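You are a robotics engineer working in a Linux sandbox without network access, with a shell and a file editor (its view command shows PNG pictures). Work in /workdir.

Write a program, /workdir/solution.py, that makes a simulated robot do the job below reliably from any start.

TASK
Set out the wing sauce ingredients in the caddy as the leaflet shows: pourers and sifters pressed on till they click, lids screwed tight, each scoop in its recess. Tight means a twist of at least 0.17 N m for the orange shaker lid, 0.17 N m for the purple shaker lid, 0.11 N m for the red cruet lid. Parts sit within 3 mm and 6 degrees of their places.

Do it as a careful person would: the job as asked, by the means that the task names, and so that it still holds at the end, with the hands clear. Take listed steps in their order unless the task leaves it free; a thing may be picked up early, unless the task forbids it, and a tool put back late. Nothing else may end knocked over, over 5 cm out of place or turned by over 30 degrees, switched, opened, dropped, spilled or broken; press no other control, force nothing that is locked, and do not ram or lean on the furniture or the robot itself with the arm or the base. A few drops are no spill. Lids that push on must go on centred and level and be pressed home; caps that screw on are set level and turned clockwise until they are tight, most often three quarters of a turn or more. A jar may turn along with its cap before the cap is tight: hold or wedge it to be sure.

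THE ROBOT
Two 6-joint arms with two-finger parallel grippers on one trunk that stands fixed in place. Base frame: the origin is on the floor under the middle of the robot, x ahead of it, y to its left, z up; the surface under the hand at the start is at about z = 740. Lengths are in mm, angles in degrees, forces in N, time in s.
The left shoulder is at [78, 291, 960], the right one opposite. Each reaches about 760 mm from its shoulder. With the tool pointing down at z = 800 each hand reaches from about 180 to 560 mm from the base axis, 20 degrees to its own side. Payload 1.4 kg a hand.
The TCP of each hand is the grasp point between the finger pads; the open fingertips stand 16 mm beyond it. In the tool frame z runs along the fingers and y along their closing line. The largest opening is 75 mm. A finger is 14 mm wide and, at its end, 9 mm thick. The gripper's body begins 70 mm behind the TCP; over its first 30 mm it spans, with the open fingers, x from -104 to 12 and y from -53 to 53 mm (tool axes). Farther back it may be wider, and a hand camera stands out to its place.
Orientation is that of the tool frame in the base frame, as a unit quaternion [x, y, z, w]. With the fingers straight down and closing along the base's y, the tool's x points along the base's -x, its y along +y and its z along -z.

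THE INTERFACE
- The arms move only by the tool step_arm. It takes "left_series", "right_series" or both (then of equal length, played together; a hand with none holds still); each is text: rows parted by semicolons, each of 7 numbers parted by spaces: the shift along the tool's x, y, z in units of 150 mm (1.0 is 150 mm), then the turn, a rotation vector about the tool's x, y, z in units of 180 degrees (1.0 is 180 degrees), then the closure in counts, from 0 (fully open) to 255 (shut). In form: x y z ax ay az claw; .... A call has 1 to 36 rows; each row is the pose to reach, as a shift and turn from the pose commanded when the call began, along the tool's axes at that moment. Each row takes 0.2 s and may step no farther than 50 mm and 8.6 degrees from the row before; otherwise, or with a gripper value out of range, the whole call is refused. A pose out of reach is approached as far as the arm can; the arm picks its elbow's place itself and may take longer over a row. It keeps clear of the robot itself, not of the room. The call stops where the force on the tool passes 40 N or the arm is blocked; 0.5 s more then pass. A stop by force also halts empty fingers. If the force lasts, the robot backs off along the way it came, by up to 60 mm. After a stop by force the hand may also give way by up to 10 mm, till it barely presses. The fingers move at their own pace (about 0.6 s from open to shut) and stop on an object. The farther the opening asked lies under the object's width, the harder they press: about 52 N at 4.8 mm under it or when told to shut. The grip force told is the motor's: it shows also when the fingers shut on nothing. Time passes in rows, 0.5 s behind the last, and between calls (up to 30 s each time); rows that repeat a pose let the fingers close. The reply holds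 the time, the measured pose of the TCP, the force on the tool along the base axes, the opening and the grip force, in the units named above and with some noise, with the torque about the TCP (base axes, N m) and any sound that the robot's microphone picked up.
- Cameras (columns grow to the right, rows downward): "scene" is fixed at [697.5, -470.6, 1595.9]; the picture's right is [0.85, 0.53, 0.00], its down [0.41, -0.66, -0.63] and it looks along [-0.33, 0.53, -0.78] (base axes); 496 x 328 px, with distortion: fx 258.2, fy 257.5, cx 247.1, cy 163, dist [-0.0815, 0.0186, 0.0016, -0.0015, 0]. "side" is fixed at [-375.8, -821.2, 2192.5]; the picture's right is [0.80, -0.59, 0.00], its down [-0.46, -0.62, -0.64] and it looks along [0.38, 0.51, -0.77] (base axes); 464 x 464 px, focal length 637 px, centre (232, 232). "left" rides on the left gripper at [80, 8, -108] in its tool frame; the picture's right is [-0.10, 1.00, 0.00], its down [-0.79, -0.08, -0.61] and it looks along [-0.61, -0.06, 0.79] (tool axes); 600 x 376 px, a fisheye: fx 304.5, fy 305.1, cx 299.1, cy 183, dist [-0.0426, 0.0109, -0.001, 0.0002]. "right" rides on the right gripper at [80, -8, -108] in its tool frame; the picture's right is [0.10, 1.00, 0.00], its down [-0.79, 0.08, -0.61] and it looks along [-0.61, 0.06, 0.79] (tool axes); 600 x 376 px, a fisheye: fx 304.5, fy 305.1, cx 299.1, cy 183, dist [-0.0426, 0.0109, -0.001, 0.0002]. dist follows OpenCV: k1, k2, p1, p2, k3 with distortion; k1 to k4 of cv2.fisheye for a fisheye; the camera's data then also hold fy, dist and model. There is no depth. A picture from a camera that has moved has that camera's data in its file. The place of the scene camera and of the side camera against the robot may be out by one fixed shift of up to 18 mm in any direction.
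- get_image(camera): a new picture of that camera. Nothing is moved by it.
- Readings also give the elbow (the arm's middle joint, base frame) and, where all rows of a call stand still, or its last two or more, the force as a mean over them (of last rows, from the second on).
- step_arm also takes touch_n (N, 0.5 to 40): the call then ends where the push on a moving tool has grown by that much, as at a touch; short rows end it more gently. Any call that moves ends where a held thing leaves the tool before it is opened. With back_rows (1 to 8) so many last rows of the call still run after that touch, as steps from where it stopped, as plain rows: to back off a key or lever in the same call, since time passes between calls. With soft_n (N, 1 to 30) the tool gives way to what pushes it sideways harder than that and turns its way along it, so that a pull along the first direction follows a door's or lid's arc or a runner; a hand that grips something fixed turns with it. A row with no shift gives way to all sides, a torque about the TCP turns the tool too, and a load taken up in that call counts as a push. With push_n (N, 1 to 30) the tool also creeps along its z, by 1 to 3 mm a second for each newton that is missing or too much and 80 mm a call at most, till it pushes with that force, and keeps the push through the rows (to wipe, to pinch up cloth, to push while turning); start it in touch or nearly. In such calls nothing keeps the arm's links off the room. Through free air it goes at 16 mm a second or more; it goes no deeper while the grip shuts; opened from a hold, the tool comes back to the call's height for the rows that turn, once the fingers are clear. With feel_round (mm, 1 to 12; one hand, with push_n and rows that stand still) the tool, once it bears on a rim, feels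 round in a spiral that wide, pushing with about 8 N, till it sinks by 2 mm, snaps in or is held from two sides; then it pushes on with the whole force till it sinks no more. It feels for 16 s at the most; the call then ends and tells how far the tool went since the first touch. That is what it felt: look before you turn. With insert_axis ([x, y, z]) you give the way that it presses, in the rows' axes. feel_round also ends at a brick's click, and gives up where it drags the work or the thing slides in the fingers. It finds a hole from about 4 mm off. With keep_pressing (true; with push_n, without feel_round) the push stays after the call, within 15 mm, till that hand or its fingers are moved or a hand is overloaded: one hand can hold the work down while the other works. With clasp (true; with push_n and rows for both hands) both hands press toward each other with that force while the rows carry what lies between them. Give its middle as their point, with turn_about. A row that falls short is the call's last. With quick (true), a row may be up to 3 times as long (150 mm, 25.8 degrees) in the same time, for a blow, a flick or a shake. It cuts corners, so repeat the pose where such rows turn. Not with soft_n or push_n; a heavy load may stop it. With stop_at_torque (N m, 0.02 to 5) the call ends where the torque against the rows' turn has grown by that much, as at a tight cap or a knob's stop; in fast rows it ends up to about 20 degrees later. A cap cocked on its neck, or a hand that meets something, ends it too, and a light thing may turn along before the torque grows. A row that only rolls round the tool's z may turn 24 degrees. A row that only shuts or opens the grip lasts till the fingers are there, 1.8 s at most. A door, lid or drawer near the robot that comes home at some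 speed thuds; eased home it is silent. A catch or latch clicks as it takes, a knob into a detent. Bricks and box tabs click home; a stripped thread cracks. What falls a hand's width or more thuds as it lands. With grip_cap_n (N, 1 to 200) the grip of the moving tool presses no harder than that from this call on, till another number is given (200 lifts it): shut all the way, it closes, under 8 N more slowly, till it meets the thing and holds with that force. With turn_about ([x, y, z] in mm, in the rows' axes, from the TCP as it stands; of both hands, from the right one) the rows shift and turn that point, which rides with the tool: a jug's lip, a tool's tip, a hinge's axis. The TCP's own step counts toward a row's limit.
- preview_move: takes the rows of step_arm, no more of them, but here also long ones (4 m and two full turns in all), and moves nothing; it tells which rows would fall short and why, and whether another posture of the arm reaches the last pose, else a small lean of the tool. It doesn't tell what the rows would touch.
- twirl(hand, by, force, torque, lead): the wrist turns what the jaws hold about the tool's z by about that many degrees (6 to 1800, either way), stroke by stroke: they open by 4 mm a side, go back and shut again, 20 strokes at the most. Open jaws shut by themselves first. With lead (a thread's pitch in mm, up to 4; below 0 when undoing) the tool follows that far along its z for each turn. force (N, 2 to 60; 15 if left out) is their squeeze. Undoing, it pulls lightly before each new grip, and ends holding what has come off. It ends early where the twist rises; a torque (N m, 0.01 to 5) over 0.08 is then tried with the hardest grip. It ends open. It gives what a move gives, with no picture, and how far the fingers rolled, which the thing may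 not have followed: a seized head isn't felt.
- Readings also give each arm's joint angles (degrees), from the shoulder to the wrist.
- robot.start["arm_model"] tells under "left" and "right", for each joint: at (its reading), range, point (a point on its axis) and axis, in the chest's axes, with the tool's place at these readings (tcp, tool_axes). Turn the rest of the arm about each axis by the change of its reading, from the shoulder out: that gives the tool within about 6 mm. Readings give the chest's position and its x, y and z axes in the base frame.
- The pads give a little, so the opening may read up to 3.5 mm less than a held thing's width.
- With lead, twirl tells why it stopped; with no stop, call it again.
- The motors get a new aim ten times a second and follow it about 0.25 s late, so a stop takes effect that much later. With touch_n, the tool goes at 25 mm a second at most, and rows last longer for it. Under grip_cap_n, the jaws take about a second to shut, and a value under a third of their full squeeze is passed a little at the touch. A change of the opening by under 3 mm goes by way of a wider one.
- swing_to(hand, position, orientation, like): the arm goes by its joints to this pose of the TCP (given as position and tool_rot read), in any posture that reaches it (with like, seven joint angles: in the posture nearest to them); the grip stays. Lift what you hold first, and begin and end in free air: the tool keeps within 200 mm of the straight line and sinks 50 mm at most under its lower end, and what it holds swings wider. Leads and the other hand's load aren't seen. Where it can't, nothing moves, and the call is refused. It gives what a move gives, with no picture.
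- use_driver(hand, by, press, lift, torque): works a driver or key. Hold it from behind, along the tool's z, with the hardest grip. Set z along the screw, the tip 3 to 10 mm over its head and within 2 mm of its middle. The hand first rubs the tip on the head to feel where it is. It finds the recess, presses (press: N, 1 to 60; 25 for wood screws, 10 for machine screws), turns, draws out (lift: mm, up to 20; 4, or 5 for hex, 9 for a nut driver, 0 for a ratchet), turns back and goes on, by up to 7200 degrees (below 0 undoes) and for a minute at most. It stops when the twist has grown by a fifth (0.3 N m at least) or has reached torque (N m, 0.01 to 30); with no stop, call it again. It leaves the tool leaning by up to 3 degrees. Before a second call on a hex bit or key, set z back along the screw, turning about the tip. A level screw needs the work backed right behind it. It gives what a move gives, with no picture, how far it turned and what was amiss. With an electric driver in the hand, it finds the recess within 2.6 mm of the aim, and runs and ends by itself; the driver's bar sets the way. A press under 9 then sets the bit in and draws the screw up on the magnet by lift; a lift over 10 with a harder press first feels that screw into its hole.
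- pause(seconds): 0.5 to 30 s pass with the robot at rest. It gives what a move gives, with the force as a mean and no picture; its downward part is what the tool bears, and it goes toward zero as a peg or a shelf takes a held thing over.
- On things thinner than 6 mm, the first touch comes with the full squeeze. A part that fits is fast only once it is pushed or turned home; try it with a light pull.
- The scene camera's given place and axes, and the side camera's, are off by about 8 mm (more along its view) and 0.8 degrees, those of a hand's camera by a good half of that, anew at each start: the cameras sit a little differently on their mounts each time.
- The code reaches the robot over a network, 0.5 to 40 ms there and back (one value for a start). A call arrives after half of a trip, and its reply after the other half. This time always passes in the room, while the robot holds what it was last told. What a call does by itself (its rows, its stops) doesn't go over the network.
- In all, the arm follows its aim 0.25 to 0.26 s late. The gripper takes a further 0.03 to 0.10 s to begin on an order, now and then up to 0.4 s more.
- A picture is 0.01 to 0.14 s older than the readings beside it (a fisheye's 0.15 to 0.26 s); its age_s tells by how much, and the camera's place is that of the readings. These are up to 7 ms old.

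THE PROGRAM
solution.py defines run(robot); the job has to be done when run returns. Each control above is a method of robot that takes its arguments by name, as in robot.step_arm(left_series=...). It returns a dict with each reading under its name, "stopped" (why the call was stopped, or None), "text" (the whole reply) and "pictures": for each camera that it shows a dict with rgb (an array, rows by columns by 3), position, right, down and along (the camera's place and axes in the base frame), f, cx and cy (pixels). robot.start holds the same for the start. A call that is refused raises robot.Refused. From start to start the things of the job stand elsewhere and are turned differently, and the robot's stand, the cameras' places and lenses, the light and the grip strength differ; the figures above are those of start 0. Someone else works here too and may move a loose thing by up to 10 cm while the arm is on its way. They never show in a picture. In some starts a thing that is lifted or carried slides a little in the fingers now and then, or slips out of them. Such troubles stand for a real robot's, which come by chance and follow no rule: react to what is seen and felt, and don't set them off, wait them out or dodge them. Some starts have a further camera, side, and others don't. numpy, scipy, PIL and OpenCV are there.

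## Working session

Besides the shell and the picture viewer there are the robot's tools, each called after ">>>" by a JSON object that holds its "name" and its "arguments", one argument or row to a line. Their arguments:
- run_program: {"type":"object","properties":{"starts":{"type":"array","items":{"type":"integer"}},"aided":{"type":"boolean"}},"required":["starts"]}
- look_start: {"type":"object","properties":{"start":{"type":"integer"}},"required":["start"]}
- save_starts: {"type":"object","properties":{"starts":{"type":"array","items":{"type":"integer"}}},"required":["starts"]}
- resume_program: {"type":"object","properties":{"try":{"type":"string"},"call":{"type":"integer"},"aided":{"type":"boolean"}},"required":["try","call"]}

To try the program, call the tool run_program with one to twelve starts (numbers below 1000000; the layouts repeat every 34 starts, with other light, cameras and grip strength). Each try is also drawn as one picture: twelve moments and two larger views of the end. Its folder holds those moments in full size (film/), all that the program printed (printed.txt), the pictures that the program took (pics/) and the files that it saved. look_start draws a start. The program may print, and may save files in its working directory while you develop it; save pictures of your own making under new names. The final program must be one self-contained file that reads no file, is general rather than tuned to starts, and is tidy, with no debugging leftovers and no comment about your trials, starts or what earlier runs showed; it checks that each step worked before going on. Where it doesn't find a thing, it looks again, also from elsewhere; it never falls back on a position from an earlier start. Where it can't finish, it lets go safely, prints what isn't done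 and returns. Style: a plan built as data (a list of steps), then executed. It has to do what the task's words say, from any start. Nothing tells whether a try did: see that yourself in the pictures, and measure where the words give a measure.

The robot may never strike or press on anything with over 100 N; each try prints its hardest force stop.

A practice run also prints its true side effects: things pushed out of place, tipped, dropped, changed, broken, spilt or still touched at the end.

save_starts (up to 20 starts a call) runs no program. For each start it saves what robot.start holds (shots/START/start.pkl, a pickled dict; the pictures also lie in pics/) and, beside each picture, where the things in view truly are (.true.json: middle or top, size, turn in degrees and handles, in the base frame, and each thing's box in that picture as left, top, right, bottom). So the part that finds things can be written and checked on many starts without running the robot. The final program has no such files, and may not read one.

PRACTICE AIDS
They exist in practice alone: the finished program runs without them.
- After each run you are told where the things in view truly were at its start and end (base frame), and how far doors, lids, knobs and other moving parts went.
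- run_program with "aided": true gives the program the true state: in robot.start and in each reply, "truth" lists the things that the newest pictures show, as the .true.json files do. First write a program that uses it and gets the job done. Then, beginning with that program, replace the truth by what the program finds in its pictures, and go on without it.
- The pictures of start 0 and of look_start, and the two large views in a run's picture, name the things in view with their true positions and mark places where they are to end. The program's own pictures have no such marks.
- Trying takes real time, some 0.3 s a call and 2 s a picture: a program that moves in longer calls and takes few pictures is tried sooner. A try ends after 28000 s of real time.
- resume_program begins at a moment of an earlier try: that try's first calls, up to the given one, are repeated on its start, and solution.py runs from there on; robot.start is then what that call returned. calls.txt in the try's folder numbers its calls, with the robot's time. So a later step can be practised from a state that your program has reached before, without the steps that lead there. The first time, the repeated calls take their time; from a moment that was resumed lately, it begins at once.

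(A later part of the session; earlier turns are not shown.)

```bash
cd /workdir && wc -l src/* && cat src/00_geometry.py src/02t_things.py
```

```text
   203 src/00_geometry.py
   259 src/01_vision.py
   141 src/02_shapes.py
   163 src/02t_things.py
   155 src/03_calibration.py
   195 src/04_arm.py
   143 src/05_planning.py
   299 src/06_room.py
   294 src/07_crew.py
   161 src/08_holds.py
   359 src/09_handling.py
   158 src/10_plan.py
  2530 total
"""Sets out the wing sauce caddy as its leaflet shows.

Both arms are first calibrated against the caddy with their hand cameras. Every thing is then
found in the pictures by fitting a model of its edges, and the steps of PLAN are carried out,
each one checked and tried again where it did not work. Lengths are in mm, angles in degrees.
"""
from contextlib import suppress
from copy import copy
from dataclasses import dataclass, replace
from functools import lru_cache, partial

import cv2
import numpy as np
from numpy.lib.stride_tricks import sliding_window_view
from scipy.fft import fft2, ifft2, next_fast_len
from scipy.optimize import linear_sum_assignment
from scipy.sparse.csgraph import dijkstra
from scipy.spatial.transform import Rotation

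# ---------------------------------------------------------------------------- geometry

TABLE_Z = 740.0
PLATE_X, PLATE_Z = 163.5, 861.0
UP = np.array([0.0, 0.0, 1.0])


def axis_turn(axis, angle):
    """Rotation about x (0), y (1) or z (2); takes arrays of angles too."""
    a = np.radians(angle)
    i, j = (axis + 1) % 3, (axis + 2) % 3
    rot = np.zeros(np.shape(a) + (3, 3))
    rot[..., axis, axis] = 1
    rot[..., i, i] = rot[..., j, j] = np.cos(a)
    rot[..., j, i] = np.sin(a)
    rot[..., i, j] = -np.sin(a)
    return rot


def rx(angle):
    return axis_turn(0, angle)


def ry(angle):
    return axis_turn(1, angle)


def rz(angle):
    return axis_turn(2, angle)


def turn(vector):
    vector = np.asarray(vector, float)
    flat = Rotation.from_rotvec(np.radians(vector.reshape(-1, 3))).as_matrix()
    return flat.reshape(vector.shape[:-1] + (3, 3))


def turn_vector(rot):
    flat = Rotation.from_matrix(rot.reshape(-1, 3, 3)).as_rotvec(degrees=True)
    return flat.reshape(rot.shape[:-2] + (3,))


def pose(rot=np.eye(3), place=(0.0, 0.0, 0.0)):
    place = np.asarray(place, float)
    out = np.zeros(np.broadcast_shapes(rot.shape[:-2], place.shape[:-1]) + (4, 4))
    out[..., :3, :3], out[..., :3, 3], out[..., 3, 3] = rot, place, 1
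    return out


def shift(x, y, z):
    return pose(place=(x, y, z))


def raised(frame, height):
    return shift(0, 0, height) @ frame


def lifted(frame, height):
    """Raised; close to the robot's plate, which overhangs the table, on a slant away from it."""
    slant = np.clip((PLATE_X + 52 - frame[..., 0, 3]) / 100, 0, 0.35)
    return pose(place=height * (UP + slant[..., None] * [1, 0, 0])) @ frame


def rotate(rot, vector):
    return (rot @ np.asarray(vector, float)[..., None])[..., 0]


def inverse(frame):
    back = np.swapaxes(frame[..., :3, :3], -1, -2)
    return pose(back, -rotate(back, frame[..., :3, 3]))


def apply(frame, points):
    """Points (n x 3, or one) seen through a frame, or through each of many frames."""
    points = np.asarray(points, float)
    if points.ndim == 1:
        return frame[..., :3, :3] @ points + frame[..., :3, 3]
    return points @ np.swapaxes(frame[..., :3, :3], -1, -2) + frame[..., None, :3, 3]


def twist(frame):
    return np.concatenate([frame[..., :3, 3], turn_vector(frame[..., :3, :3])], -1)


def from_twist(six):
    six = np.asarray(six, float)
    return pose(turn(six[..., 3:]), six[..., :3])


def norm(vector):
    return np.linalg.norm(vector, axis=-1)


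def unit(vector):
    return vector / (norm(vector)[..., None] + 1e-12)


def wrap(angle, period=360.0):
    return (angle + period / 2) % period - period / 2


def yaw_of(frame):
    return np.degrees(np.arctan2(frame[..., 1, 0] - frame[..., 0, 1], frame[..., 0, 0] + frame[..., 1, 1]))


def lean_of(frame):
    return np.degrees(np.arccos(np.clip(frame[..., 2, 2], -1, 1)))


def on_table(frame):
    return pose(rz(yaw_of(frame)), [*frame[:2, 3], TABLE_Z])


def is_fallen(frame):
    return bool(lean_of(frame) > 45)


def between(start, end, count):
    """Poses on the straight way from start (left out) to end."""
    part = np.arange(1, count + 1)[:, None] / count
    swing = turn_vector(start[:3, :3].T @ end[:3, :3])
    return pose(start[:3, :3] @ turn(part * swing), start[:3, 3] + part * (end[:3, 3] - start[:3, 3]))


# ---------------------------------------------------------------------------- kinematics

SIDE = {"left": 1.0, "right": -1.0}
DOWN = np.diag([-1.0, 1.0, -1.0])
JOINT_LOW = np.array([-148.0, -88.0, 2.0, -88.0, 2.0, -118.0])
JOINT_HIGH = np.array([173.0, 118.0, 175.0, 88.0, 178.0, 118.0])
UPPER_ARM, FOREARM, WRIST, HAND = (0, 0, 264.0), (245.0, 0, 60.0), (0, 0, -74.0), (-44.0, 0, -166.3)


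def shoulder(hand):
    return np.array([60.0, 300.0 * SIDE[hand], 960.0])


def forward(hand, q):
    """Tool pose at these joint angles, and the places of shoulder, elbow and both wrist joints."""
    q, side = np.asarray(q, float), SIDE[hand]
    rot = rz(-side * q[..., 0])
    chain = [shoulder(hand) + rot @ [20.0, 0, 0]]
    for angle, link in ((q[..., 1], UPPER_ARM), (q[..., 2] - 90, FOREARM), (q[..., 3] - 90, WRIST)):
        rot = rot @ ry(angle)
        chain.append(chain[-1] + rot @ link)
    rot = rot @ rx(side * (q[..., 4] - 90)) @ rz(side * q[..., 5])
    return pose(rot @ DOWN, chain[-1] + rot @ HAND), np.stack(chain, -2)


def joints_for(hand, tool):
    """Joint angles of a tool pose with the elbow up; where it is too far, the arm is straight."""
    side = SIDE[hand]
    wrist = apply(tool, HAND) - shoulder(hand)
    pan = np.degrees(np.arctan2(wrist[..., 1], wrist[..., 0]))
    rot = rz(-pan) @ tool[..., :3, :3] @ DOWN
    pitch = np.arctan2(rot[..., 0, 2], rot[..., 2, 2])
    out = np.hypot(wrist[..., 0], wrist[..., 1]) - 20 - WRIST[2] * np.sin(pitch)
    up = wrist[..., 2] - WRIST[2] * np.cos(pitch)
    upper, fore = UPPER_ARM[2], np.hypot(FOREARM[0], FOREARM[2])
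    cosine = (out ** 2 + up ** 2 - upper ** 2 - fore ** 2) / (2 * upper * fore)
    bend = np.arccos(np.clip(cosine, -1, 1))
    lift = np.degrees(np.arctan2(out, up) - np.arctan2(fore * np.sin(bend), upper + fore * np.cos(bend)))
    elbow = np.degrees(bend + np.arctan2(FOREARM[2], FOREARM[0]))
    sideways = -np.degrees(np.arcsin(np.clip(rot[..., 1, 2], -1, 1)))
    roll = np.degrees(np.arctan2(rot[..., 1, 0], rot[..., 1, 1]))
    return np.stack([-side * pan, lift, elbow, np.degrees(pitch) + 180 - lift - elbow,
                     90 + side * sideways, side * roll], -1)


def tool_pose(place, heading, tilt):
    """The tool with a level closing line, its fingers leaning by tilt toward the heading."""
    return pose(rz(heading) @ ry(-np.asarray(tilt, float)) @ DOWN, place)


def bearing(hand, place):
    away = np.asarray(place)[..., :2] - shoulder(hand)[:2]
    return np.degrees(np.arctan2(away[..., 1], away[..., 0]))


def nominal_mount(hand):
    """Where a hand's camera is said to be, in the tool's frame."""
    side = SIDE[hand]
    return pose(rz(5.61 * side) @ ry(-37.74) @ rz(90), (79.7, 7.8 * side, -108.3))

# ---------------------------------------------------------------------------- things

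TILTS = (-30, -20, -10, 0, 10, 20, 26, 32, 37, 41, 45, 48, 52, 57, 62, 67)
HIGH_TILTS = (-15, 0, 20, 37, 45, 48, 52, 57, 62)
RIGHTING_TILTS = (-45, -40, -35, -30, -25, 45, 50, 55, 60, 65)
ALL_ROUND = tuple(range(0, 360, 10))


@dataclass(frozen=True)
class Grip:
    """A place to hold a thing by: the point under the fingertips, the width there, and how the tool may stand.

    dip is how much deeper the fingers go if nothing stops them.
    """
    point: tuple
    width: float
    headings: tuple = ALL_ROUND
    tilts: tuple = TILTS
    cost: float = 0.0
    dip: float = 0.0


@dataclass(frozen=True)
class Kind:
    """What is known of a thing beforehand. Its frame has its origin under its upright axis.

    drawn lists blocks, the one of its colour first, each with the weights of its rim, its sides and its foot.
    colour is a logarithm, taken against the caddy's bamboo. period is the turn after which it looks the same.
    righting is the grip by which it can be stood up when it has fallen over.
    """
    name: str
    family: str
    colour: tuple
    drawn: tuple
    solids: tuple
    grips: tuple
    righting: Grip = None
    period: float = 0.0
    weight: float = 0.0

    @property
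    def top(self):
        return max(block.high for block in self.solids)

    def edges(self, eye):
        parts = []
        for block, rim, sides, foot in self.drawn:
            around = 4 * int(np.clip((block.width + block.depth) / 7, 3, 11))
            upward = int(np.clip((block.high - block.low) / 4 + 1, 2, 10))
            parts += [block.rim(around, weight=rim), block.limbs(upward, eye, weight=sides),
                      block.foot(around, eye, weight=foot)]
        edges = Edges.join(parts)
        edges = edges[edges.weight > 0]
        for block in self.solids if self.family in ("pourer", "scoop") else ():
            edges = edges[~block.crosses(eye, edges.places, -0.7)]
        return edges

    @property
    def lying(self):
        """Its frame when it lies on its side, with the middle of its coloured part over the origin."""
        body = self.drawn[0][0]
        return pose(rx(90), (0, (body.low + body.high) / 2, self.righting.width / 2))

    def lying_outline(self):
        """The level edges that it shows from above when it lies."""
        edges = self.edges(apply(inverse(self.lying), 400 * UP))
        places, along = apply(self.lying, edges.places), rotate(rx(90), edges.along)
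        shown = (np.abs(along[:, 2]) < 0.7) & (places[:, 2] > self.lying[2, 3] - 4)
        places[:, 2] = 8 * np.round(places[:, 2] / 8)
        return Edges.of(places, along, unit(np.cross(UP, along)), weight=edges.weight)[shown]

    def bowl_outline(self, eye):
        """A scoop's bowl against what lies round it."""
        bowl, darker = self.solids[0], (-1, -1, 0)
        edges = Edges.join([bowl.rim(60, darker)[bowl.facing(60, eye) <= 0], bowl.foot(60, eye, darker),
                            bowl.limbs(4, eye, darker)])
        return edges[~np.any([block.crosses(eye, edges.places) | (block.distance(edges.places) < 2.5)
                              for block in self.solids[1:]], 0)]

    def rims(self, only_round):
        return Edges.join([block.rim(40, weight=rim) for block, rim, _, _ in self.drawn
                           if rim == 1 and (block.depth == 2 * block.corner or not only_round)])


def cruet(name, colour, weight, side, corner, neck, heights):
    fill, shoulder_z, neck_z, top = heights
    drawn = ((square(side - 3.6, corner - 1.8, 5, fill), 1, 1, 0.6), (disc(neck, neck_z, top - 0.7), 1, 1, 1),
             (disc(neck - 4.5, 0, top), 0.4, 0, 0))
    solids = (square(side, corner, 0, shoulder_z), disc(neck, shoulder_z, neck_z, taper=(neck - side) / 2),
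              disc(neck, neck_z, top))
    period = 0 if 2 * corner == side else 90
    righting = Grip((0, 0, 48), side, ALL_ROUND[::9 if period else 1], RIGHTING_TILTS)
    return Kind(name, "bottle", colour, drawn, solids, (Grip((0, 0, neck_z + 2), neck),), righting, period, weight)


def shaker(name, colour, weight, side, mouth, fill, top):
    ring = disc(mouth + 6.5, top - 15.6, top - 7.6)
    drawn = ((square(side - 4.3, 0.235 * side - 2, 7, fill), 1, 1, 0.6), (disc(mouth, top - 8, top - 0.5), 1, 1, 0),
             (disc(mouth - 3, 0, top + 1), 0.6, 0, 0), (ring, 0.5, 1, 1))
    solids = (square(side, 9, 0, top - 22), ring, disc(mouth, 0, top))
    righting = Grip((0, 0, 40), side, ALL_ROUND[::9], RIGHTING_TILTS)
    return Kind(name, "bottle", colour, drawn, solids, (Grip((0, 0, top - 14), ring.width),), righting, 90, weight)


def pourer(name, colour, size):
    collar, spout, lip = disc(size, 0, 13.8), disc(11.9, 14, 27, taper=-1.8), disc(13.9, 27.5, 29)
    drawn = ((collar, 1, 1, 1), (spout, 0, 1, 0), (lip, 1, 0, 0), (disc(10.3, 0, 29), 1, 0, 0))
    grips = (Grip((0, 0, 2.5), size), Grip((0, 0, 16.5), 14.3, tilts=HIGH_TILTS, cost=1.5))
    righting = Grip((0, 0, 1.5), size, tilts=RIGHTING_TILTS)
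    return Kind(name, "pourer", colour, drawn, (collar, disc(13, 14, 29)), grips, righting)


def cap(name, family, colour, size, top, grip_low):
    body = disc(size, 0, top)
    grips = (Grip((0, 0, grip_low), size), Grip((0, 0, top - 6), size, tilts=HIGH_TILTS, cost=1.5))
    return Kind(name, family, colour, ((body, 1, 1, 1),), (body,), grips[:1 + (family == "lid")])


def scoop(name, size, top):
    bowl, peg = disc(size, 0, top, taper=2.8), disc(8.2, 0, 10, y=FOOT_Y - BOWL_Y)
    start, end = size / 2 + 9.2, 102.3
    handle = Block(13, end - start, 4, 10.3, 15.1, y=-(end + start) / 2)
    neck = Block(9, 12, 0, top - 4, top - 0.5, y=-size / 2 - 5)
    across = (90, -90)
    slanted = tuple(side + lean for lean in (-45, -30, -15, 0, 15, 30, 45) for side in across)
    grips = (*(Grip((0, -along, 7), 13, across) for along in (start + 9, start + 24, 76)),
             Grip((0, -93, 7), 13, across, cost=1.0), Grip((0, 0, top - 5), size, slanted, cost=1.2),
             *(Grip((0, -along, 13.6), 13, across, (-10, 0, 10), cost=2.0, dip=2.0) for along in (start + 15, 70)))
    return Kind(name, "scoop", (-2.45, -2.1, -0.9), ((bowl, 1, 1, 1), (handle, 1, 0, 1), (peg, 0, 1, 0.6)),
                (bowl, handle, peg, neck), grips, period=360)


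KINDS = {kind.name: kind for kind in (
    cruet("soy cruet", (-0.95, -0.75, -0.25), 2.2, 41, 20.5, 19.0, (77.5, 84, 100.2, 122)),
    cruet("vinegar cruet", (0.27, 0.5, 0.8), 2.5, 46.2, 23.1, 24.7, (77.7, 84, 100.4, 126)),
    cruet("maple cruet", (0.0, -0.2, -0.22), 3.7, 44.4, 9.8, 22.9, (85.3, 92, 108, 128)),
    shaker("ginger shaker", (-0.03, 0.1, 0.27), 1.5, 41.8, 28.4, 62.0, 88),
    shaker("garlic shaker", (0.13, 0.4, 0.82), 1.8, 50.9, 36.2, 68.4, 94),
    pourer("blue pourer", (-1.7, -0.9, 0.1), 25.3), pourer("beige pourer", (0.0, 0.1, 0.35), 31.5),
    cap("yellow sifter", "sifter", (0.1, 0.2, -0.4), 34.6, 8.6, 1.5),
    cap("white sifter", "sifter", (0.2, 0.4, 0.9), 42.6, 8.6, 1.5),
    cap("red cruet lid", "lid", (0.0, -1.0, -0.5), 30.2, 17.0, 4),
    cap("orange shaker lid", "lid", (0.1, -0.2, -0.9), 42.3, 19.3, 5),
    cap("purple shaker lid", "lid", (-0.5, -0.6, 0.5), 50.4, 19.3, 5),
    scoop("half teaspoon scoop", 22.2, 11.8), scoop("teaspoon scoop", 27.7, 13.0),
    scoop("half tablespoon scoop", 31.6, 15.0), scoop("tablespoon scoop", 39.6, 19.0))}

TRAY_RIM, TRAY_FLOOR = Block(320, 240, 16, 0, 12, wall=3), Block(320, 240, 16, 0, 4)
CARD_LEAN, CARD_WIDTH, CARD_HEIGHT = 29.5, 425.0, 304.0
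PALER, BLUER = (-0.3, 0.3, 1), (-1, 0, 1)


def tray_edges(eye):
    """A tray's silhouette."""
    return Edges.join([TRAY_RIM.rim(140, BLUER)[TRAY_RIM.facing(140, eye) <= 0], TRAY_RIM.foot(140, eye, BLUER)])


def leaflet_edges(eye):
    """The leaflet's frame has its origin in the middle of its foot, and x toward its back."""
    part, slope, sideways = np.linspace(0.03, 0.97, 30)[:, None], ry(CARD_LEAN) @ UP, np.array([0, 1.0, 0])
    return Edges.join([Edges.of((part - 0.5) * CARD_WIDTH * sideways, sideways, slope, PALER)]
                      + [Edges.of(side * CARD_WIDTH / 2 * sideways + part * CARD_HEIGHT * slope, slope, -side * sideways)
                         for side in (-1, 1)])
```

```bash
cd /workdir && cat src/09_handling.py
```

```text
# ---------------------------------------------------------------------------- handling

TAPS, GOLDEN_ANGLE = 42, 137.5


def review(crew, name):
    """Finds a thing again from close by, and what stands round it; gives its track."""
    room, shot, before = crew.room, crew.look(), crew.room.frames()[name]
    lean = 2.5 if KINDS[name].family == "scoop" or is_fallen(before) else 0.3
    track = Track(name, before, (3.5, 2.5, lean, 3))
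    doubt, hidden = (8, 4, 4 if name in room.seated else lean, 8), crew.cover(shot, name)
    if not track.see(shot, pose(), hidden, doubt) and track.shown > GLIMPSE:
        room.lose(name, before[:3, 3])
        raise Setback("it is not where it was")
    if track.fallen:
        body = track.kind.drawn[0][0]
        turned = Track(name, track.frame @ pose(ry(180), (0, 0, body.low + body.high)), (3.5, 2.5, 2.5, 3))
        if turned.see(shot, pose(), hidden, doubt) and turned.support > track.support + 0.05:
            room.put(name, turned.frame)
            raise Setback("it lies the other way round")
    elif track.kind.family == "scoop" and (other := scoop_at(room, name, track.frame, shot, hidden)) != name:
        room.lose(name, before[:3, 3])
        room.put(other, track.frame)
        raise Setback("another scoop lies there")
    offset = shift(*(track.frame - before)[:3, 3] * [0.5, 0.5, 1])
    for other, frame in list(room.loose.items()):
        if other != name and norm((frame - before)[:3, 3]) < 170:
            neighbour = Track(other, frame, (3.5, 1, 0.3, 2))
            if crew.see(shot, neighbour, offset) and neighbour.shown > 0.5:
                room.put(other, offset @ neighbour.frame)
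    for index, tray in enumerate(room.trays):
        if TRAY_RIM.distance(apply(inverse(tray), before[:3, 3])) < 120:
            sigma = np.array([3.5, 3.5, 1, 0.2, 0.2, 0.7])
            fit = locate(shot, tray_edges, inverse(shot.camera) @ offset @ tray, sigma, room.cover(shot))
            if fit.support > 0.7 and fit.seen > 0.1:
                room.trays[index] = on_table(shot.camera @ fit.frame)
    if name in room.loose:
        room.put(name, track.frame)
    return track


def scoop_at(room, name, frame, shot, hidden):
    """The scoop at this frame: the one named, unless the bowl of another loose one fits clearly better."""
    fits = {other: locate(shot, KINDS[other].bowl_outline, inverse(shot.camera) @ frame,
                          np.array([2.5, 2.5, 1.5, 0.01, 0.01, 0.01]), hidden)
            for other in [name, *room.loose] if KINDS[other].family == "scoop"}
    if min(fit.seen for fit in fits.values()) < 0.5:
        return name
    return max(fits, key=lambda other: fits[other].support + 0.2 * (other == name))


def close_on(crew, track, tool_at, rise, width):
    """Lowers the open hand from over a thing, looks once more and grips it; tool_at gives the pose for its frame."""
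    arm = crew.arm
    arm.settle(lifted(tool_at(track.frame), min(rise, 60) - 14), 1.6, tries=3)
    arm.slide(raised(tool_at(track.frame), 5), 60)
    if not crew.see(arm.look(), track, pose(), (3, 2, 1, 3)) and track.shown > 0.3:
        crew.room.lose(track.kind.name, track.frame[:3, 3])
        raise Setback("it is no longer under the hand")
    tool = tool_at(track.frame)
    arm.settle(raised(tool, 4), 1.2, tries=3)
    for deeper in (0, 0.5, 2, 3.5):
        if arm.tool[2, 3] > tool[2, 3] + max(deeper, 1.2):
            arm.bear(raised(tool, -deeper), 0)
    if arm.tool[2, 3] > tool[2, 3] + 3.5:
        raise Setback("a finger stands on something")
    if not arm.grasp(width):
        crew.room.lose(track.kind.name, track.frame[:3, 3])
        raise Setback("the grip missed")


def take(crew, name, hand, leaving):
    """Lifts a thing by a hold that suits the place it goes to, where its holds cost this much."""
    room, holds, arm, chosen = crew.room, holds_on(crew.room, name), crew.use(hand), None
    for _ in range(3):
        frame = room.frames()[name]
        costs = holds.leg(taking_costs(room, name, [hand])[0], leaving)
        if not np.isfinite(costs.min()):
            raise Setback("no hold is free")
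        if chosen is not None and costs[chosen] < costs.min() + 0.5:
            break
        chosen = costs.argmin()
        hold = holds[chosen]
        arm.aim_fingers(hold.opening)
        crew.go(lifted(frame @ hold.tool, min(hold.rise, 60)))
        track = review(crew, name)

    def tool_at(seen):
        level = room.stand(track.kind, seen)
        return shift(*apply(seen, hold.point) - apply(level, hold.point) - hold.dip * UP) @ level @ hold.tool
    close_on(crew, track, tool_at, hold.rise, hold.width)
    held = Held(track, arm, hold, name in room.loose)
    may_turn = track.kind.period == 90 and not track.fallen
    crew.see(arm.look(), held, arm.tool, (2, 2, 2, 8 if may_turn else 4), (0, -14, 14, -28, 28) if may_turn else (0,))
    crew.held, arm.weight = held, held.kind.weight
    if held.was_loose:
        room.vacated.append(held.origin[:3, 3])
    room.forget(name)
    arm.slide(lifted(arm.tool, 35), 70)
    crew.check_hold()


class Placing:
    """Sets the held thing on a seat (caddy's frame), into which it sinks by entry from the rim."""

    def __init__(self, crew, seat, entry=0.0, host="", yaws=None):
        self.crew, self.arm, self.held, self.room = crew, crew.arm, crew.held, crew.room
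        self.entry, self.host = entry, host
        seats = seat @ pose(rz(yaws or np.arange(0, 360, self.held.kind.period or 5)))
        tools, stack = self.room.caddy @ seats @ inverse(self.held.frame), self.room.stack(self.room.caddy @ seat)
        costs = strain(self.room, self.arm.hand, tools, self.held.opening, stack, slack=3.0)
        self.seat, self.possible = seats[costs.argmin()], np.isfinite(costs.min())

    def tool(self, height):
        return lifted(self.room.caddy @ self.seat, height) @ inverse(self.held.frame)

    @property
    def height(self):
        """How high the held thing is over its seat."""
        return (self.arm.tool @ self.held.frame - self.room.caddy @ self.seat)[2, 3]

    def look(self, host):
        self.crew.check_hold()
        shot = self.crew.look()
        self.crew.see(shot, self.held, self.arm.tool, self.held.sliding())
        if host and self.crew.see(shot, host, self.room.caddy):
            self.seat = shift(*(host.frame[:2, 3] - self.seat[:2, 3]), 0) @ self.seat

    def approach(self):
        if not self.possible:
            raise Setback("the hold does not suit the place")
        host = self.host and Track(self.host, self.room.seated[self.host], (0.8, 0.1, 0.1, 1))
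        self.crew.go(self.tool(self.entry + 35))
        self.look(host)
        self.arm.slide(self.tool(self.entry + 10), 60)
        self.look(host)

    def descend(self):
        """Goes down till the thing bears on something; gives its height over the seat."""
        aim = self.height
        for count in range(80):
            if count > 1 and (self.height - aim > 3.6 or aim < -14):
                break
            aim = max(aim - 5, self.height - 6)
            self.arm.bear(self.tool(aim), 0)
            self.crew.check_hold()
        return self.height

    def tap(self, rim):
        """Lifts the thing off the rim and lowers it again where it is now meant to go."""
        tools = [raised(self.arm.tool, rim + 4 - self.height), self.tool(rim + 4), self.tool(rim - 5)]
        self.arm.drive(self.arm.joints_at(np.array(tools)), 14, rest=2)

    def sink(self):
        """Down to the seat. Where the thing stops on the rim, it is rubbed round, and tapped down along a spiral."""
        arm, held, seen = self.arm, self.held, self.held.frame
        swing, arm.heard = 7 * (held.kind.period == 90), ""
        arm.settle(self.tool(self.entry + 4), 0.7, held.frame[:3, 3], 4)
        rim = np.clip(self.descend(), self.entry - 2, self.entry + 2)
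        for count in range(TAPS):
            if self.height < min(0.6 * self.entry, 6) or "snap" in arm.heard:
                return
            foot = apply(arm.tool, held.frame[:3, 3])
            if self.height < rim - 3 and count % 10 < 4:
                arm.stir(self.tool(self.height - 4), foot, 2.5, swing / 2, 2.5)
            elif count % 10 == 0:
                arm.stir(self.tool(self.height - 2), foot, 4.5, swing, 1.0)
            else:
                aside = rz(GOLDEN_ANGLE * count) @ [0.9 * np.sqrt(count), 0, 0]
                held.frame = seen @ inverse(pose(rz(swing * np.sin(1.7 * count) ** 5), aside))
                self.tap(rim)
            self.crew.check_hold()
            if self.height < rim - 1.5:
                self.descend()
        held.frame = seen
        raise Setback("it does not go in")

    def press(self):
        """Pushes harder and harder till the thing clicks; tells whether it did."""
        height, strength = self.height, self.arm.strength()
        for push in np.minimum([4, 7, 9, 11, 13, 15, 17, 20], strength):
            if "snap" in self.arm.heard or not self.arm.bear(self.tool(min(height, 1) - 1), push):
                break
        self.arm.bear(self.tool(min(height, 0)), 0)
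        return "snap" in self.arm.heard

    def let_go(self):
        """Opens the hand; gives where the thing is in the caddy's frame."""
        arm, held = self.arm, self.held
        arm.weight = 0.0
        with suppress(Setback):
            arm.bear(self.tool(self.height - 0.5), 0)
        frame = inverse(self.room.caddy) @ arm.tool @ held.frame
        arm.grip(held.opening)
        self.crew.held = None
        return frame

    def withdraw(self):
        self.arm.slide(lifted(self.arm.tool, self.held.rise), 70)


def set_down(crew, spot):
    """Sets the held thing down on a flat spot."""
    placing = Placing(crew, inverse(crew.room.caddy) @ spot)
    placing.approach()
    if placing.descend() > 9:
        raise Setback("something is in the way")
    crew.room.put(placing.held.kind.name, crew.room.caddy @ placing.let_go())
    placing.withdraw()


def put_away(crew):
    """Sets down whatever is held: where it came from or on any free spot; failing that, where it is."""
    held = crew.held
    if held is None:
        return
    spots = free_spots(crew.room, held.kind.name, crew.rng)
    spots.sort(key=lambda spot: norm((spot - crew.arm.tool)[:2, 3]))
    spots.insert(0 if held.was_loose and not held.fallen else len(spots), held.origin)
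    for spot in [spot for spot in spots if Placing(crew, inverse(crew.room.caddy) @ spot).possible][:6]:
        try:
            return set_down(crew, spot)
        except Setback:
            recover(crew)
        if crew.held is None:
            return
    here = crew.arm.tool @ held.frame
    placing = Placing(crew, inverse(crew.room.caddy) @ raised(here, TABLE_Z - here[2, 3]), yaws=[0])
    with suppress(Setback):
        placing.descend()
    crew.room.lose(held.kind.name, apply(crew.room.caddy, placing.let_go()[:3, 3]))
    crew.back_off()


def move_on(crew, name, leaving, later=None):
    """Takes a thing up, or one leg nearer to where its holds cost this much; tells whether it is still held."""
    cost, hand, spot = choose_way(crew.room, name, leaving, crew.rng, later)
    if not np.isfinite(cost):
        raise Impasse("no hand can bring it there")
    costs = leaving if spot is None else hold_costs(crew.room, name, spot)
    take(crew, name, hand, costs[list(SIDE).index(hand)])
    if spot is not None:
        set_down(crew, spot)
    return spot is None


def bring(crew, step):
    """Fetches the step's thing and lowers it to its seat; gives the placing, with the thing still held."""
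    room, seat = crew.room, step.seat(crew.room.seated)
    if step.name not in room.frames():
        crew.search(step.name, seat)
    for _ in range(5):
        if move_on(crew, step.name, hold_costs(room, step.name, room.caddy @ seat, step.exacting)):
            placing = Placing(crew, seat, step.entry, step.host)
            placing.approach()
            placing.sink()
            return placing
    raise Setback("it does not get to its seat")


def check_seat(crew, shot, name, seat):
    """How far a thing's feet are off its seat, and where it is; infinite if it is gone, NaN if it does not show."""
    track = Track(name, seat, (1, 0.5, 0.3, 2))
    if not crew.see(shot, track, crew.room.caddy, (3, 4, 3, 3)):
        return np.inf if track.shown > 0.6 and track.support < 0.4 else np.nan, seat
    feet = np.array([[block.x, block.y, 0] for block in track.kind.solids if block.low == 0])
    return norm(apply(track.frame, feet) - apply(seat, feet)).max(), track.frame


def leave(crew, step, placing):
    """Lets go of a thing on its seat and looks at it; tells how far it is off."""
    room, frame, seat = crew.room, placing.let_go(), placing.seat
    room.seated[step.name] = seat
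    placing.withdraw()
    expected = pose(rz(yaw_of(frame)), seat[:3, 3]) if KINDS[step.name].period == 90 else seat
    miss, frame = check_seat(crew, crew.look(), step.name, expected)
    if miss == np.inf:
        room.lose(step.name, apply(room.caddy, seat[:3, 3]))
        raise Setback("it is not on its seat")
    room.seated[step.name] = frame if miss > 3.5 else pose(rz(yaw_of(frame)), [*frame[:2, 3], seat[2, 3]])
    return miss


def set_in(crew, step):
    """A bottle into its well, or a scoop into its recess."""
    if leave(crew, step, bring(crew, step)) > (8 if KINDS[step.name].family == "bottle" else 3.5):
        raise Setback("it does not sit right")


def press_on(crew, step):
    """A pourer or a sifter onto its bottle, till it clicks."""
    if step.name not in crew.room.fast:
        placing = bring(crew, step)
        if placing.press():
            crew.room.fast.add(step.name)
        leave(crew, step, placing)
    if step.name not in crew.room.fast:
        raise Setback("it does not click")


def screw_on(crew, step):
    """A lid onto its bottle, and tight."""
    if step.name not in crew.room.seated:
        leave(crew, step, bring(crew, step))
    tighten(crew, step)


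def tighten(crew, step):
    """Turns a lid stroke by stroke about its upright till the twist is well over the one asked for."""
    room, grip = crew.room, KINDS[step.name].grips[0]
    _, hand, tilt, first, last = choose_strokes(room, step.name)
    arm, rise, opening = crew.use(hand), KINDS[step.name].top - grip.point[2] + 25, grip.width + 11
    arm.aim_fingers(opening)
    crew.go(raised(grip_pose(apply(room.frames()[step.name], grip.point), first, tilt), rise))
    track = review(crew, step.name)
    close_on(crew, track, lambda frame: grip_pose(apply(frame, grip.point), first, tilt), rise, grip.width)
    axis, turned = apply(track.frame, grip.point), 0.0
    room.fast.add(step.name)

    def tool(heading):
        return grip_pose(axis - UP * min(turned / 120, 4), heading, tilt)
    while True:
        heading, twists = first, [0.0]
        while heading > last and np.mean(twists[-2:]) < 2.2 * step.twist and twists[-1] < 3 * step.twist:
            stride = min(12 if max(twists[-2:]) < 0.085 else 3, heading - last)
            heading, turned = heading - stride, turned + stride
            if not arm.bear(tool(heading), 2, 60):
                raise Setback(arm.stop)
            twists.append(arm.moment[2])
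        heading = heading_of(arm.tool)
        arm.bear(tool(heading), 0)
        if twists[-1] > 2.2 * step.twist:
            break
        if turned > 1100:
            room.fast.discard(step.name)
            room.lose(step.name, axis)
            raise Setback("it does not get tight")
        arm.grip(opening)
        arm.move(tool(np.linspace(heading, heading + wrap(first - heading), 25)[1:]), 150)
        arm.settle(tool(first), 1.3, tries=3)
        if not arm.grasp(grip.width):
            raise Setback("the grip missed")
    arm.bear(tool(heading_of(arm.tool) + 4.5), 0)
    arm.grip(opening)
    arm.slide(raised(arm.tool, rise), 70)


def recover(crew):
    """After a setback: sees whether the hand still holds its thing, and takes it clear."""
    arm = crew.arm
    try:
        crew.check_hold()
    except Setback:
        crew.room.lose(crew.held.kind.name, apply(arm.tool, crew.held.frame[:3, 3]))
        crew.held, crew.goal, arm.weight = None, None, 0.0
    if crew.held is None and arm.closure == 255:
        arm.grip(arm.opening + 11)
    if arm.moved:
        crew.back_off()
```

```bash
cd /workdir && cat src/10_plan.py src/08_holds.py
```

```text
# ---------------------------------------------------------------------------- the plan


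@dataclass(frozen=True)
class Step:
    """Seats a thing at a place in its host's frame (the caddy's, without a host).

    Stages keep the leaflet's order; within one, the order is free. entry is the way from the rim
    down to the seat, twist the least that a lid has to be tightened with, in N m.
    """
    stage: int
    action: object
    name: str
    place: tuple
    entry: float
    host: str = ""
    twist: float = 0.0

    @property
    def exacting(self):
        """Whether the thing has to be held quite true to go onto its seat."""
        return KINDS[self.name].family != "bottle"

    def seat(self, seated):
        return (seated[self.host] if self.host else pose()) @ shift(*self.place)


PLAN = [
    Step(1, set_in, "soy cruet", (COLUMNS[0], WELL_Y, 10), 23.8),
    Step(1, set_in, "vinegar cruet", (COLUMNS[1], WELL_Y, 10), 23.8),
    Step(1, set_in, "ginger shaker", (COLUMNS[2], WELL_Y, 10), 23.8),
    Step(1, set_in, "garlic shaker", (COLUMNS[3], WELL_Y, 10), 23.8),
    Step(1, set_in, "maple cruet", (COLUMNS[4], WELL_Y, 10), 23.8),
    Step(2, press_on, "blue pourer", (0, 0, 111.5), 10.5, "soy cruet"),
    Step(2, press_on, "beige pourer", (0, 0, 115.5), 10.5, "vinegar cruet"),
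    Step(3, press_on, "yellow sifter", (0, 0, 81.3), 6.7, "ginger shaker"),
    Step(3, press_on, "white sifter", (0, 0, 87.3), 6.7, "garlic shaker"),
    Step(4, screw_on, "red cruet lid", (0, 0, 116.4), 11.6, "maple cruet", 0.11),
    Step(4, screw_on, "purple shaker lid", (0, 0, -3.3), 12.4, "white sifter", 0.17),
    Step(4, screw_on, "orange shaker lid", (0, 0, -3.3), 12.4, "yellow sifter", 0.17),
    Step(5, set_in, "half tablespoon scoop", (COLUMNS[1], BOWL_Y, 13), 5),
    Step(5, set_in, "half teaspoon scoop", (COLUMNS[2], BOWL_Y, 13), 5),
    Step(5, set_in, "teaspoon scoop", (COLUMNS[3], BOWL_Y, 13), 5),
    Step(5, set_in, "tablespoon scoop", (COLUMNS[4], BOWL_Y, 13), 5),
]


def seats_of(steps):
    """Where these steps' things end, in the caddy's frame."""
    seats = {}
    for step in PLAN:
        seats[step.name] = step.seat(seats)
    return {step.name: seats[step.name] for step in steps}


def effort(room, step):
    """What it takes to grip a step's thing where it is, and to hold it at its seat; HOPELESS at the most."""
    here, seat = room.frames().get(step.name), room.caddy @ seats_of(PLAN)[step.name]
    return np.minimum([HOPELESS if here is None else hold_costs(room, step.name, here).min(),
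                       hold_costs(room, step.name, seat, step.exacting).min()], HOPELESS)


def most_urgent(room, steps):
    """The step that would suffer most, or gain least, by waiting for the others."""
    def regret(step):
        later = room.imagine(seats_of([other for other in steps if other is not step]))
        return (effort(later, step) - effort(room, step)).sum()
    return max(steps, key=regret) if len(steps) > 1 else steps[0]


def at_its_turn(room, step):
    """The room as it will be when a step's stage begins."""
    return room.imagine(seats_of([other for other in PLAN if other.stage < step.stage]))


def arrange(room):
    """The plan for this room: only where the bottles would bar a recess do the scoops behind them go first."""
    efforts = {step: (effort(room, step)[1], effort(at_its_turn(room, step), step)[1])
               for step in PLAN if KINDS[step.name].family == "scoop"}
    if not any(now < later == HOPELESS for now, later in efforts.values()):
        return list(PLAN)
    early = [step for step, (now, later) in efforts.items() if later > now + DETOUR]
    return [replace(step, stage=0) for step in early] + [step for step in PLAN if step not in early]


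def bring_forward(crew, step):
    """Moves a thing to where it can wait, if the things of earlier stages would shut it in."""
    room, later = crew.room, at_its_turn(crew.room, step)
    if step.name in room.loose and effort(later, step)[0] > effort(room, step)[0] + DETOUR:
        move_on(crew, step.name, hold_costs(later, step.name, room.caddy @ seats_of(PLAN)[step.name], True), later)


def persist(crew, action, step, tries):
    """Tries an action till it works, keeping away from the poses that failed; tells whether it did."""
    crew.room.barred.clear()
    while tries > 0:
        try:
            crew.goal = None
            if crew.caddy_lost:
                crew.refind_caddy()
            action(crew, step)
            return True
        except (Setback, np.linalg.LinAlgError) as setback:
            print(f"{step.name}: {setback}")
            tries -= 4 if isinstance(setback, Impasse) else 1
            recover(crew)
            if crew.goal is not None:
                crew.room.barred.append(crew.goal)
            put_away(crew)
    return False


def work(crew, left):
    """Carries out the steps in left, and takes those that are done off that list."""
    for stage in sorted({step.stage for step in left}):
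        done = set(KINDS) - {step.name for step in left}
        steps = [step for step in left if step.stage == stage and (not step.host or step.host in done)]
        while steps:
            step = most_urgent(crew.room, steps)
            steps.remove(step)
            if persist(crew, step.action, step, 7):
                left.remove(step)


def look_over(crew, left):
    """Looks at the scoops, which nothing holds in place; those that are off their seats come back onto the list."""
    room = crew.room
    hand = min(SIDE, key=lambda hand: norm(shoulder(hand) - room.caddy[:3, 3]))
    shots = crew.scan(hand, apply(room.caddy, [[block.x, block.y, DECK_Z] for block in RECESSES]), [], 3)
    shots = [shot for shot in shots if crew.see_caddy(shot, crew.cover(shot))]
    for step in PLAN:
        if KINDS[step.name].family == "scoop" and step.name not in [other.name for other in left]:
            misses = np.array([check_seat(crew, shot, step.name, step.seat(room.seated))[0] for shot in shots])
            if (misses > 5).any() and not (misses <= 5).any():
                print(f"{step.name}: it has not stayed in its recess")
                left.append(step)


def carry_out(robot, crew, left):
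    try:
        if not crew.surveyed:
            crew.survey()
            left[:] = arrange(crew.room)
        for step in left:
            if step.stage > 1 and not crew.room.seated:
                persist(crew, bring_forward, step, 3)
        work(crew, left)
        look_over(crew, left)
        work(crew, left)
        for hand in SIDE:
            crew.park(hand)
    except (Setback, np.linalg.LinAlgError) as trouble:
        print(f"Stopping: {trouble}")
    print("Not done: " + ", ".join(step.name for step in left) if left else "The caddy is set out.")


def run(robot):
    carry_out(robot, Crew(robot), list(PLAN))
# ---------------------------------------------------------------------------- choosing holds

SIGHT_BALLS = np.array([[80 * part, 0, 9 - 117 * part, 10 - 6 * part] for part in (0.25, 0.4, 0.55, 0.7)])
DETOUR, HOPELESS = 2.5, 15.0


def grip_pose(point, heading, tilt):
    """The tool with its pads round the upright through a point, and its fingertips level with that point."""
    tool, lean = tool_pose(np.zeros(3), heading, tilt), np.radians(tilt)
    tool[..., :3, 3] = point + 7 * (np.cos(lean) + np.abs(np.sin(lean)))[..., None] * UP - apply(tool, GRIP_POINT)
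    return tool


def least_gap(balls, obstacles):
    return min((block.distance(apply(inverse(frame), balls[:, :3])) - balls[:, 3]).min() for frame, block in obstacles)


@dataclass
class Hold:
    """One way to hold a thing: the tool's pose in its frame, how wide the hand opens for it, and how high it rises."""
    tool: np.ndarray
    point: np.ndarray
    width: float
    opening: float
    rise: float
    dip: float


@lru_cache(maxsize=None)
class Holds:
    """Every way to hold a thing that stands, or has fallen. Holds that its symmetry makes alike share a group."""

    def __init__(self, kind, fallen):
        rows = np.array([(*grip.point, grip.width, grip.cost, grip.dip, tilt, heading)
                         for grip in ([kind.righting] if fallen else kind.grips)
                         for tilt in grip.tilts for heading in grip.headings], float)
        tools = grip_pose(rows[:, :3], rows[:, 7], rows[:, 6])
        fits = [least_gap(hand_balls(width + 1.2), [(inverse(tool), block) for block in kind.solids]) > -0.3
                for tool, width in zip(tools, rows[:, 3])]
        rows, self.tools = rows[fits], tools[fits]
        self.points, (self.widths, self.costs, self.dips) = rows[:, :3], rows[:, 3:6].T
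        self.openings = self.widths + (16 if kind.family == "bottle" else 11)
        self.rises = kind.top - self.points[:, 2] + 25
        rows[:, 7] %= kind.period or 1
        self.groups = np.unique(rows, axis=0, return_inverse=True)[1].ravel()

    def __getitem__(self, index):
        columns = self.tools, self.points, self.widths, self.openings, self.rises, self.dips
        return Hold(*(column[index] for column in columns))

    def leg(self, taking, leaving):
        """The cost of each hold (last axis) for taking the thing up at one place and leaving it at another."""
        best = np.full((self.groups.max() + 1,) + leaving.shape[:-1], np.inf)
        np.minimum.at(best, self.groups, leaving.T)
        return taking + best[self.groups].T


def strain(room, hand, tools, openings, skip, exacting=False, slack=0.0):
    """How awkward each tool pose is; infinite where the arm can't take it, even with this much slack."""
    reach = reach_margin(room.calibration, hand, np.array([tools, lifted(tools, 50)])).min(0)
    reach[np.abs(tools[:, 2, 1]) > 0.16] = -99
    costs, openings = np.full(len(tools), np.inf), np.broadcast_to(openings, len(tools))
    screens = room.things(skip) + [(room.caddy, CADDY_BLOCKS[1]), (pose(), PLATE)]
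    for opening in np.unique(openings[reach > -3.5 - slack]):
        chosen = (reach > -3.5 - slack) & (openings == opening)
        able, balls = tools[chosen], hand_balls(opening, TIP_BALLS - [0, 5.5, 0, 0])
        tips = apply(able, balls[:2, :3])[..., 2].min() - balls[0, 3]
        steps = [(frame, block) for frame, block in room.floors() if frame[2, 3] + block.high > tips + 5]
        gap = np.minimum(clearance(hand, able, balls, room.walls(skip) + steps, 25.0),
                         clearance(hand, able, balls[balls[:, 2] < 3.5], room.floors(), 25.0) + 2)
        body = body_clearance(room.calibration, hand, np.array([lifted(able, up) for up in (0, 32, 55)]), opening).min(0)
        sight = clearance(hand, able, SIGHT_BALLS, screens, 0.0)
        heading, tilt = stance_of(hand, able)[:, 3:].T
        costs[chosen] = (np.where(np.minimum(gap, body - 1) > 1 - slack, 50 / (np.maximum(gap, 0) + 2) ** 2, np.inf)
                         + 3 * (np.maximum(15 - body, 0) / 15) ** 2 + 1.5 * np.clip(-sight / 8, 0, 1)
                         + (np.maximum(6 - reach[chosen], 0) / 8) ** 2 + 0.3 * (heading / 90) ** 2
                         + (1.5 if exacting else 0.6) * ((tilt - 8) / 45) ** 2)
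    for barred in (tool for barred_hand, tool in room.barred if barred_hand == hand):
        costs += 2 * np.exp(-(((tools - barred)[:, :3] / [0.6, 0.6, 0.6, 80]) ** 2).sum((1, 2)))
    return costs


def holds_on(room, name):
    return Holds(KINDS[name], room.has_fallen(name))


def hold_costs(room, name, frame, exacting=False, hands=SIDE, slack=0.0):
    """For each hand, the cost of each hold on a thing at this frame; exacting where it has to fit there."""
    holds, skip = holds_on(room, name), [name] + room.stack(frame)
    return np.array([strain(room, hand, frame @ holds.tools, holds.openings, skip, exacting, slack)
                     + holds.costs * (5 if exacting else 1) for hand in hands])


def taking_costs(room, name, hands=SIDE):
    """The costs of the holds on a thing where it is; if none is free, the hand may brush what stands round it."""
    costs = partial(hold_costs, room, name, room.frames()[name], hands=hands)
    free = costs()
    return free if np.isfinite(free.min()) else costs(slack=2.5) + DETOUR


def free_spots(room, name, rng, for_long=False):
    """Frames at which a thing can wait: on the deck, on the trays, or where another one stood."""
    kind, walls = KINDS[name], room.walls([name]) + [(shift(45, 0, -60), PLATE)]
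    recesses = [(room.caddy, block) for block in RECESSES]
    feet = np.vstack([replace(block, high=-1).outline(8)[0] for block in kind.solids if block.low == 0])
    areas = [apply(room.caddy, rng.uniform([-140, -70, 0], [140, -10, 0], (250, 3)))]
    if for_long and kind.family == "scoop":
        areas = [[]]
    areas += [apply(tray, rng.uniform([-130, -90, 0], [130, 90, 0], (60, 3))) for tray in room.trays]
    if kind.family != "scoop" and room.vacated:
        areas.append(np.array(room.vacated))
    spots = []
    for places, most in zip(areas, (20, 10, 10, 6)):
        found = []
        for place in places:
            frame = pose(rz(rng.uniform(0, kind.period)), [*place[:2], room.level(place)])
            under = apply(frame, feet)
            if (len(found) < most and (room.level(under) == frame[2, 3]).all()
                    and least_gap(np.c_[under, np.zeros(len(under))], recesses) > 4
                    and least_gap(block_balls(kind.solids, frame), walls) > 10):
                found.append(frame)
        spots += found
    return spots


def choose_way(room, name, leaving, rng, later=None):
    """The cheapest (cost, hand, spot) to get a thing to where its holds cost this much.

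    spot is where it has to be set down on the way, or None. With later, it waits there till the
    room is like that. A fallen thing is first stood up.
    """
    holds, taking, fallen = holds_on(room, name), taking_costs(room, name), room.has_fallen(name)
    direct = holds.leg(taking, leaving).min(1) + (np.inf if later or fallen else 0)
    best = direct.min(), list(SIDE)[direct.argmin()], None
    for bearable in (2, 4, 6) if np.isfinite(taking.min()) else ():
        for spot in free_spots(room, name, rng, later is not None) if best[0] > DETOUR + bearable else ():
            there = hold_costs(room, name, spot)
            first = holds.leg(taking, there).min(1)
            cost = first.min() + DETOUR
            if cost < best[0] and not fallen:
                cost += holds.leg(hold_costs(later, name, spot) if later else there, leaving).min()
            if cost < best[0]:
                best = cost, list(SIDE)[first.argmin()], spot
    return best


def choose_strokes(room, name):
    """The cheapest (cost, hand, tilt, first heading, last heading) for turning a seated lid clockwise."""
    kind, frame = KINDS[name], room.frames()[name]
    point, best = apply(frame, kind.grips[0].point), (np.inf,)
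    for hand in SIDE:
        headings = bearing(hand, point) + np.arange(-100, 101, 5)
        tools = grip_pose(point, *np.meshgrid(headings, TILTS))
        costs = strain(room, hand, tools.reshape(-1, 4, 4), kind.grips[0].width + 11, room.stack(frame), True)
        for span in (20, 30, 40, 60, 80, 100, 120):
            worst = sliding_window_view(costs.reshape(len(TILTS), -1), span // 5 + 1, 1).max(-1) + 80 / span
            row, column = np.unravel_index(worst.argmin(), worst.shape)
            best = min(best, (worst.min(), hand, TILTS[row], headings[column] + span, headings[column]))
    if not np.isfinite(best[0]):
        raise Impasse("no hand can turn it")
    return best
```

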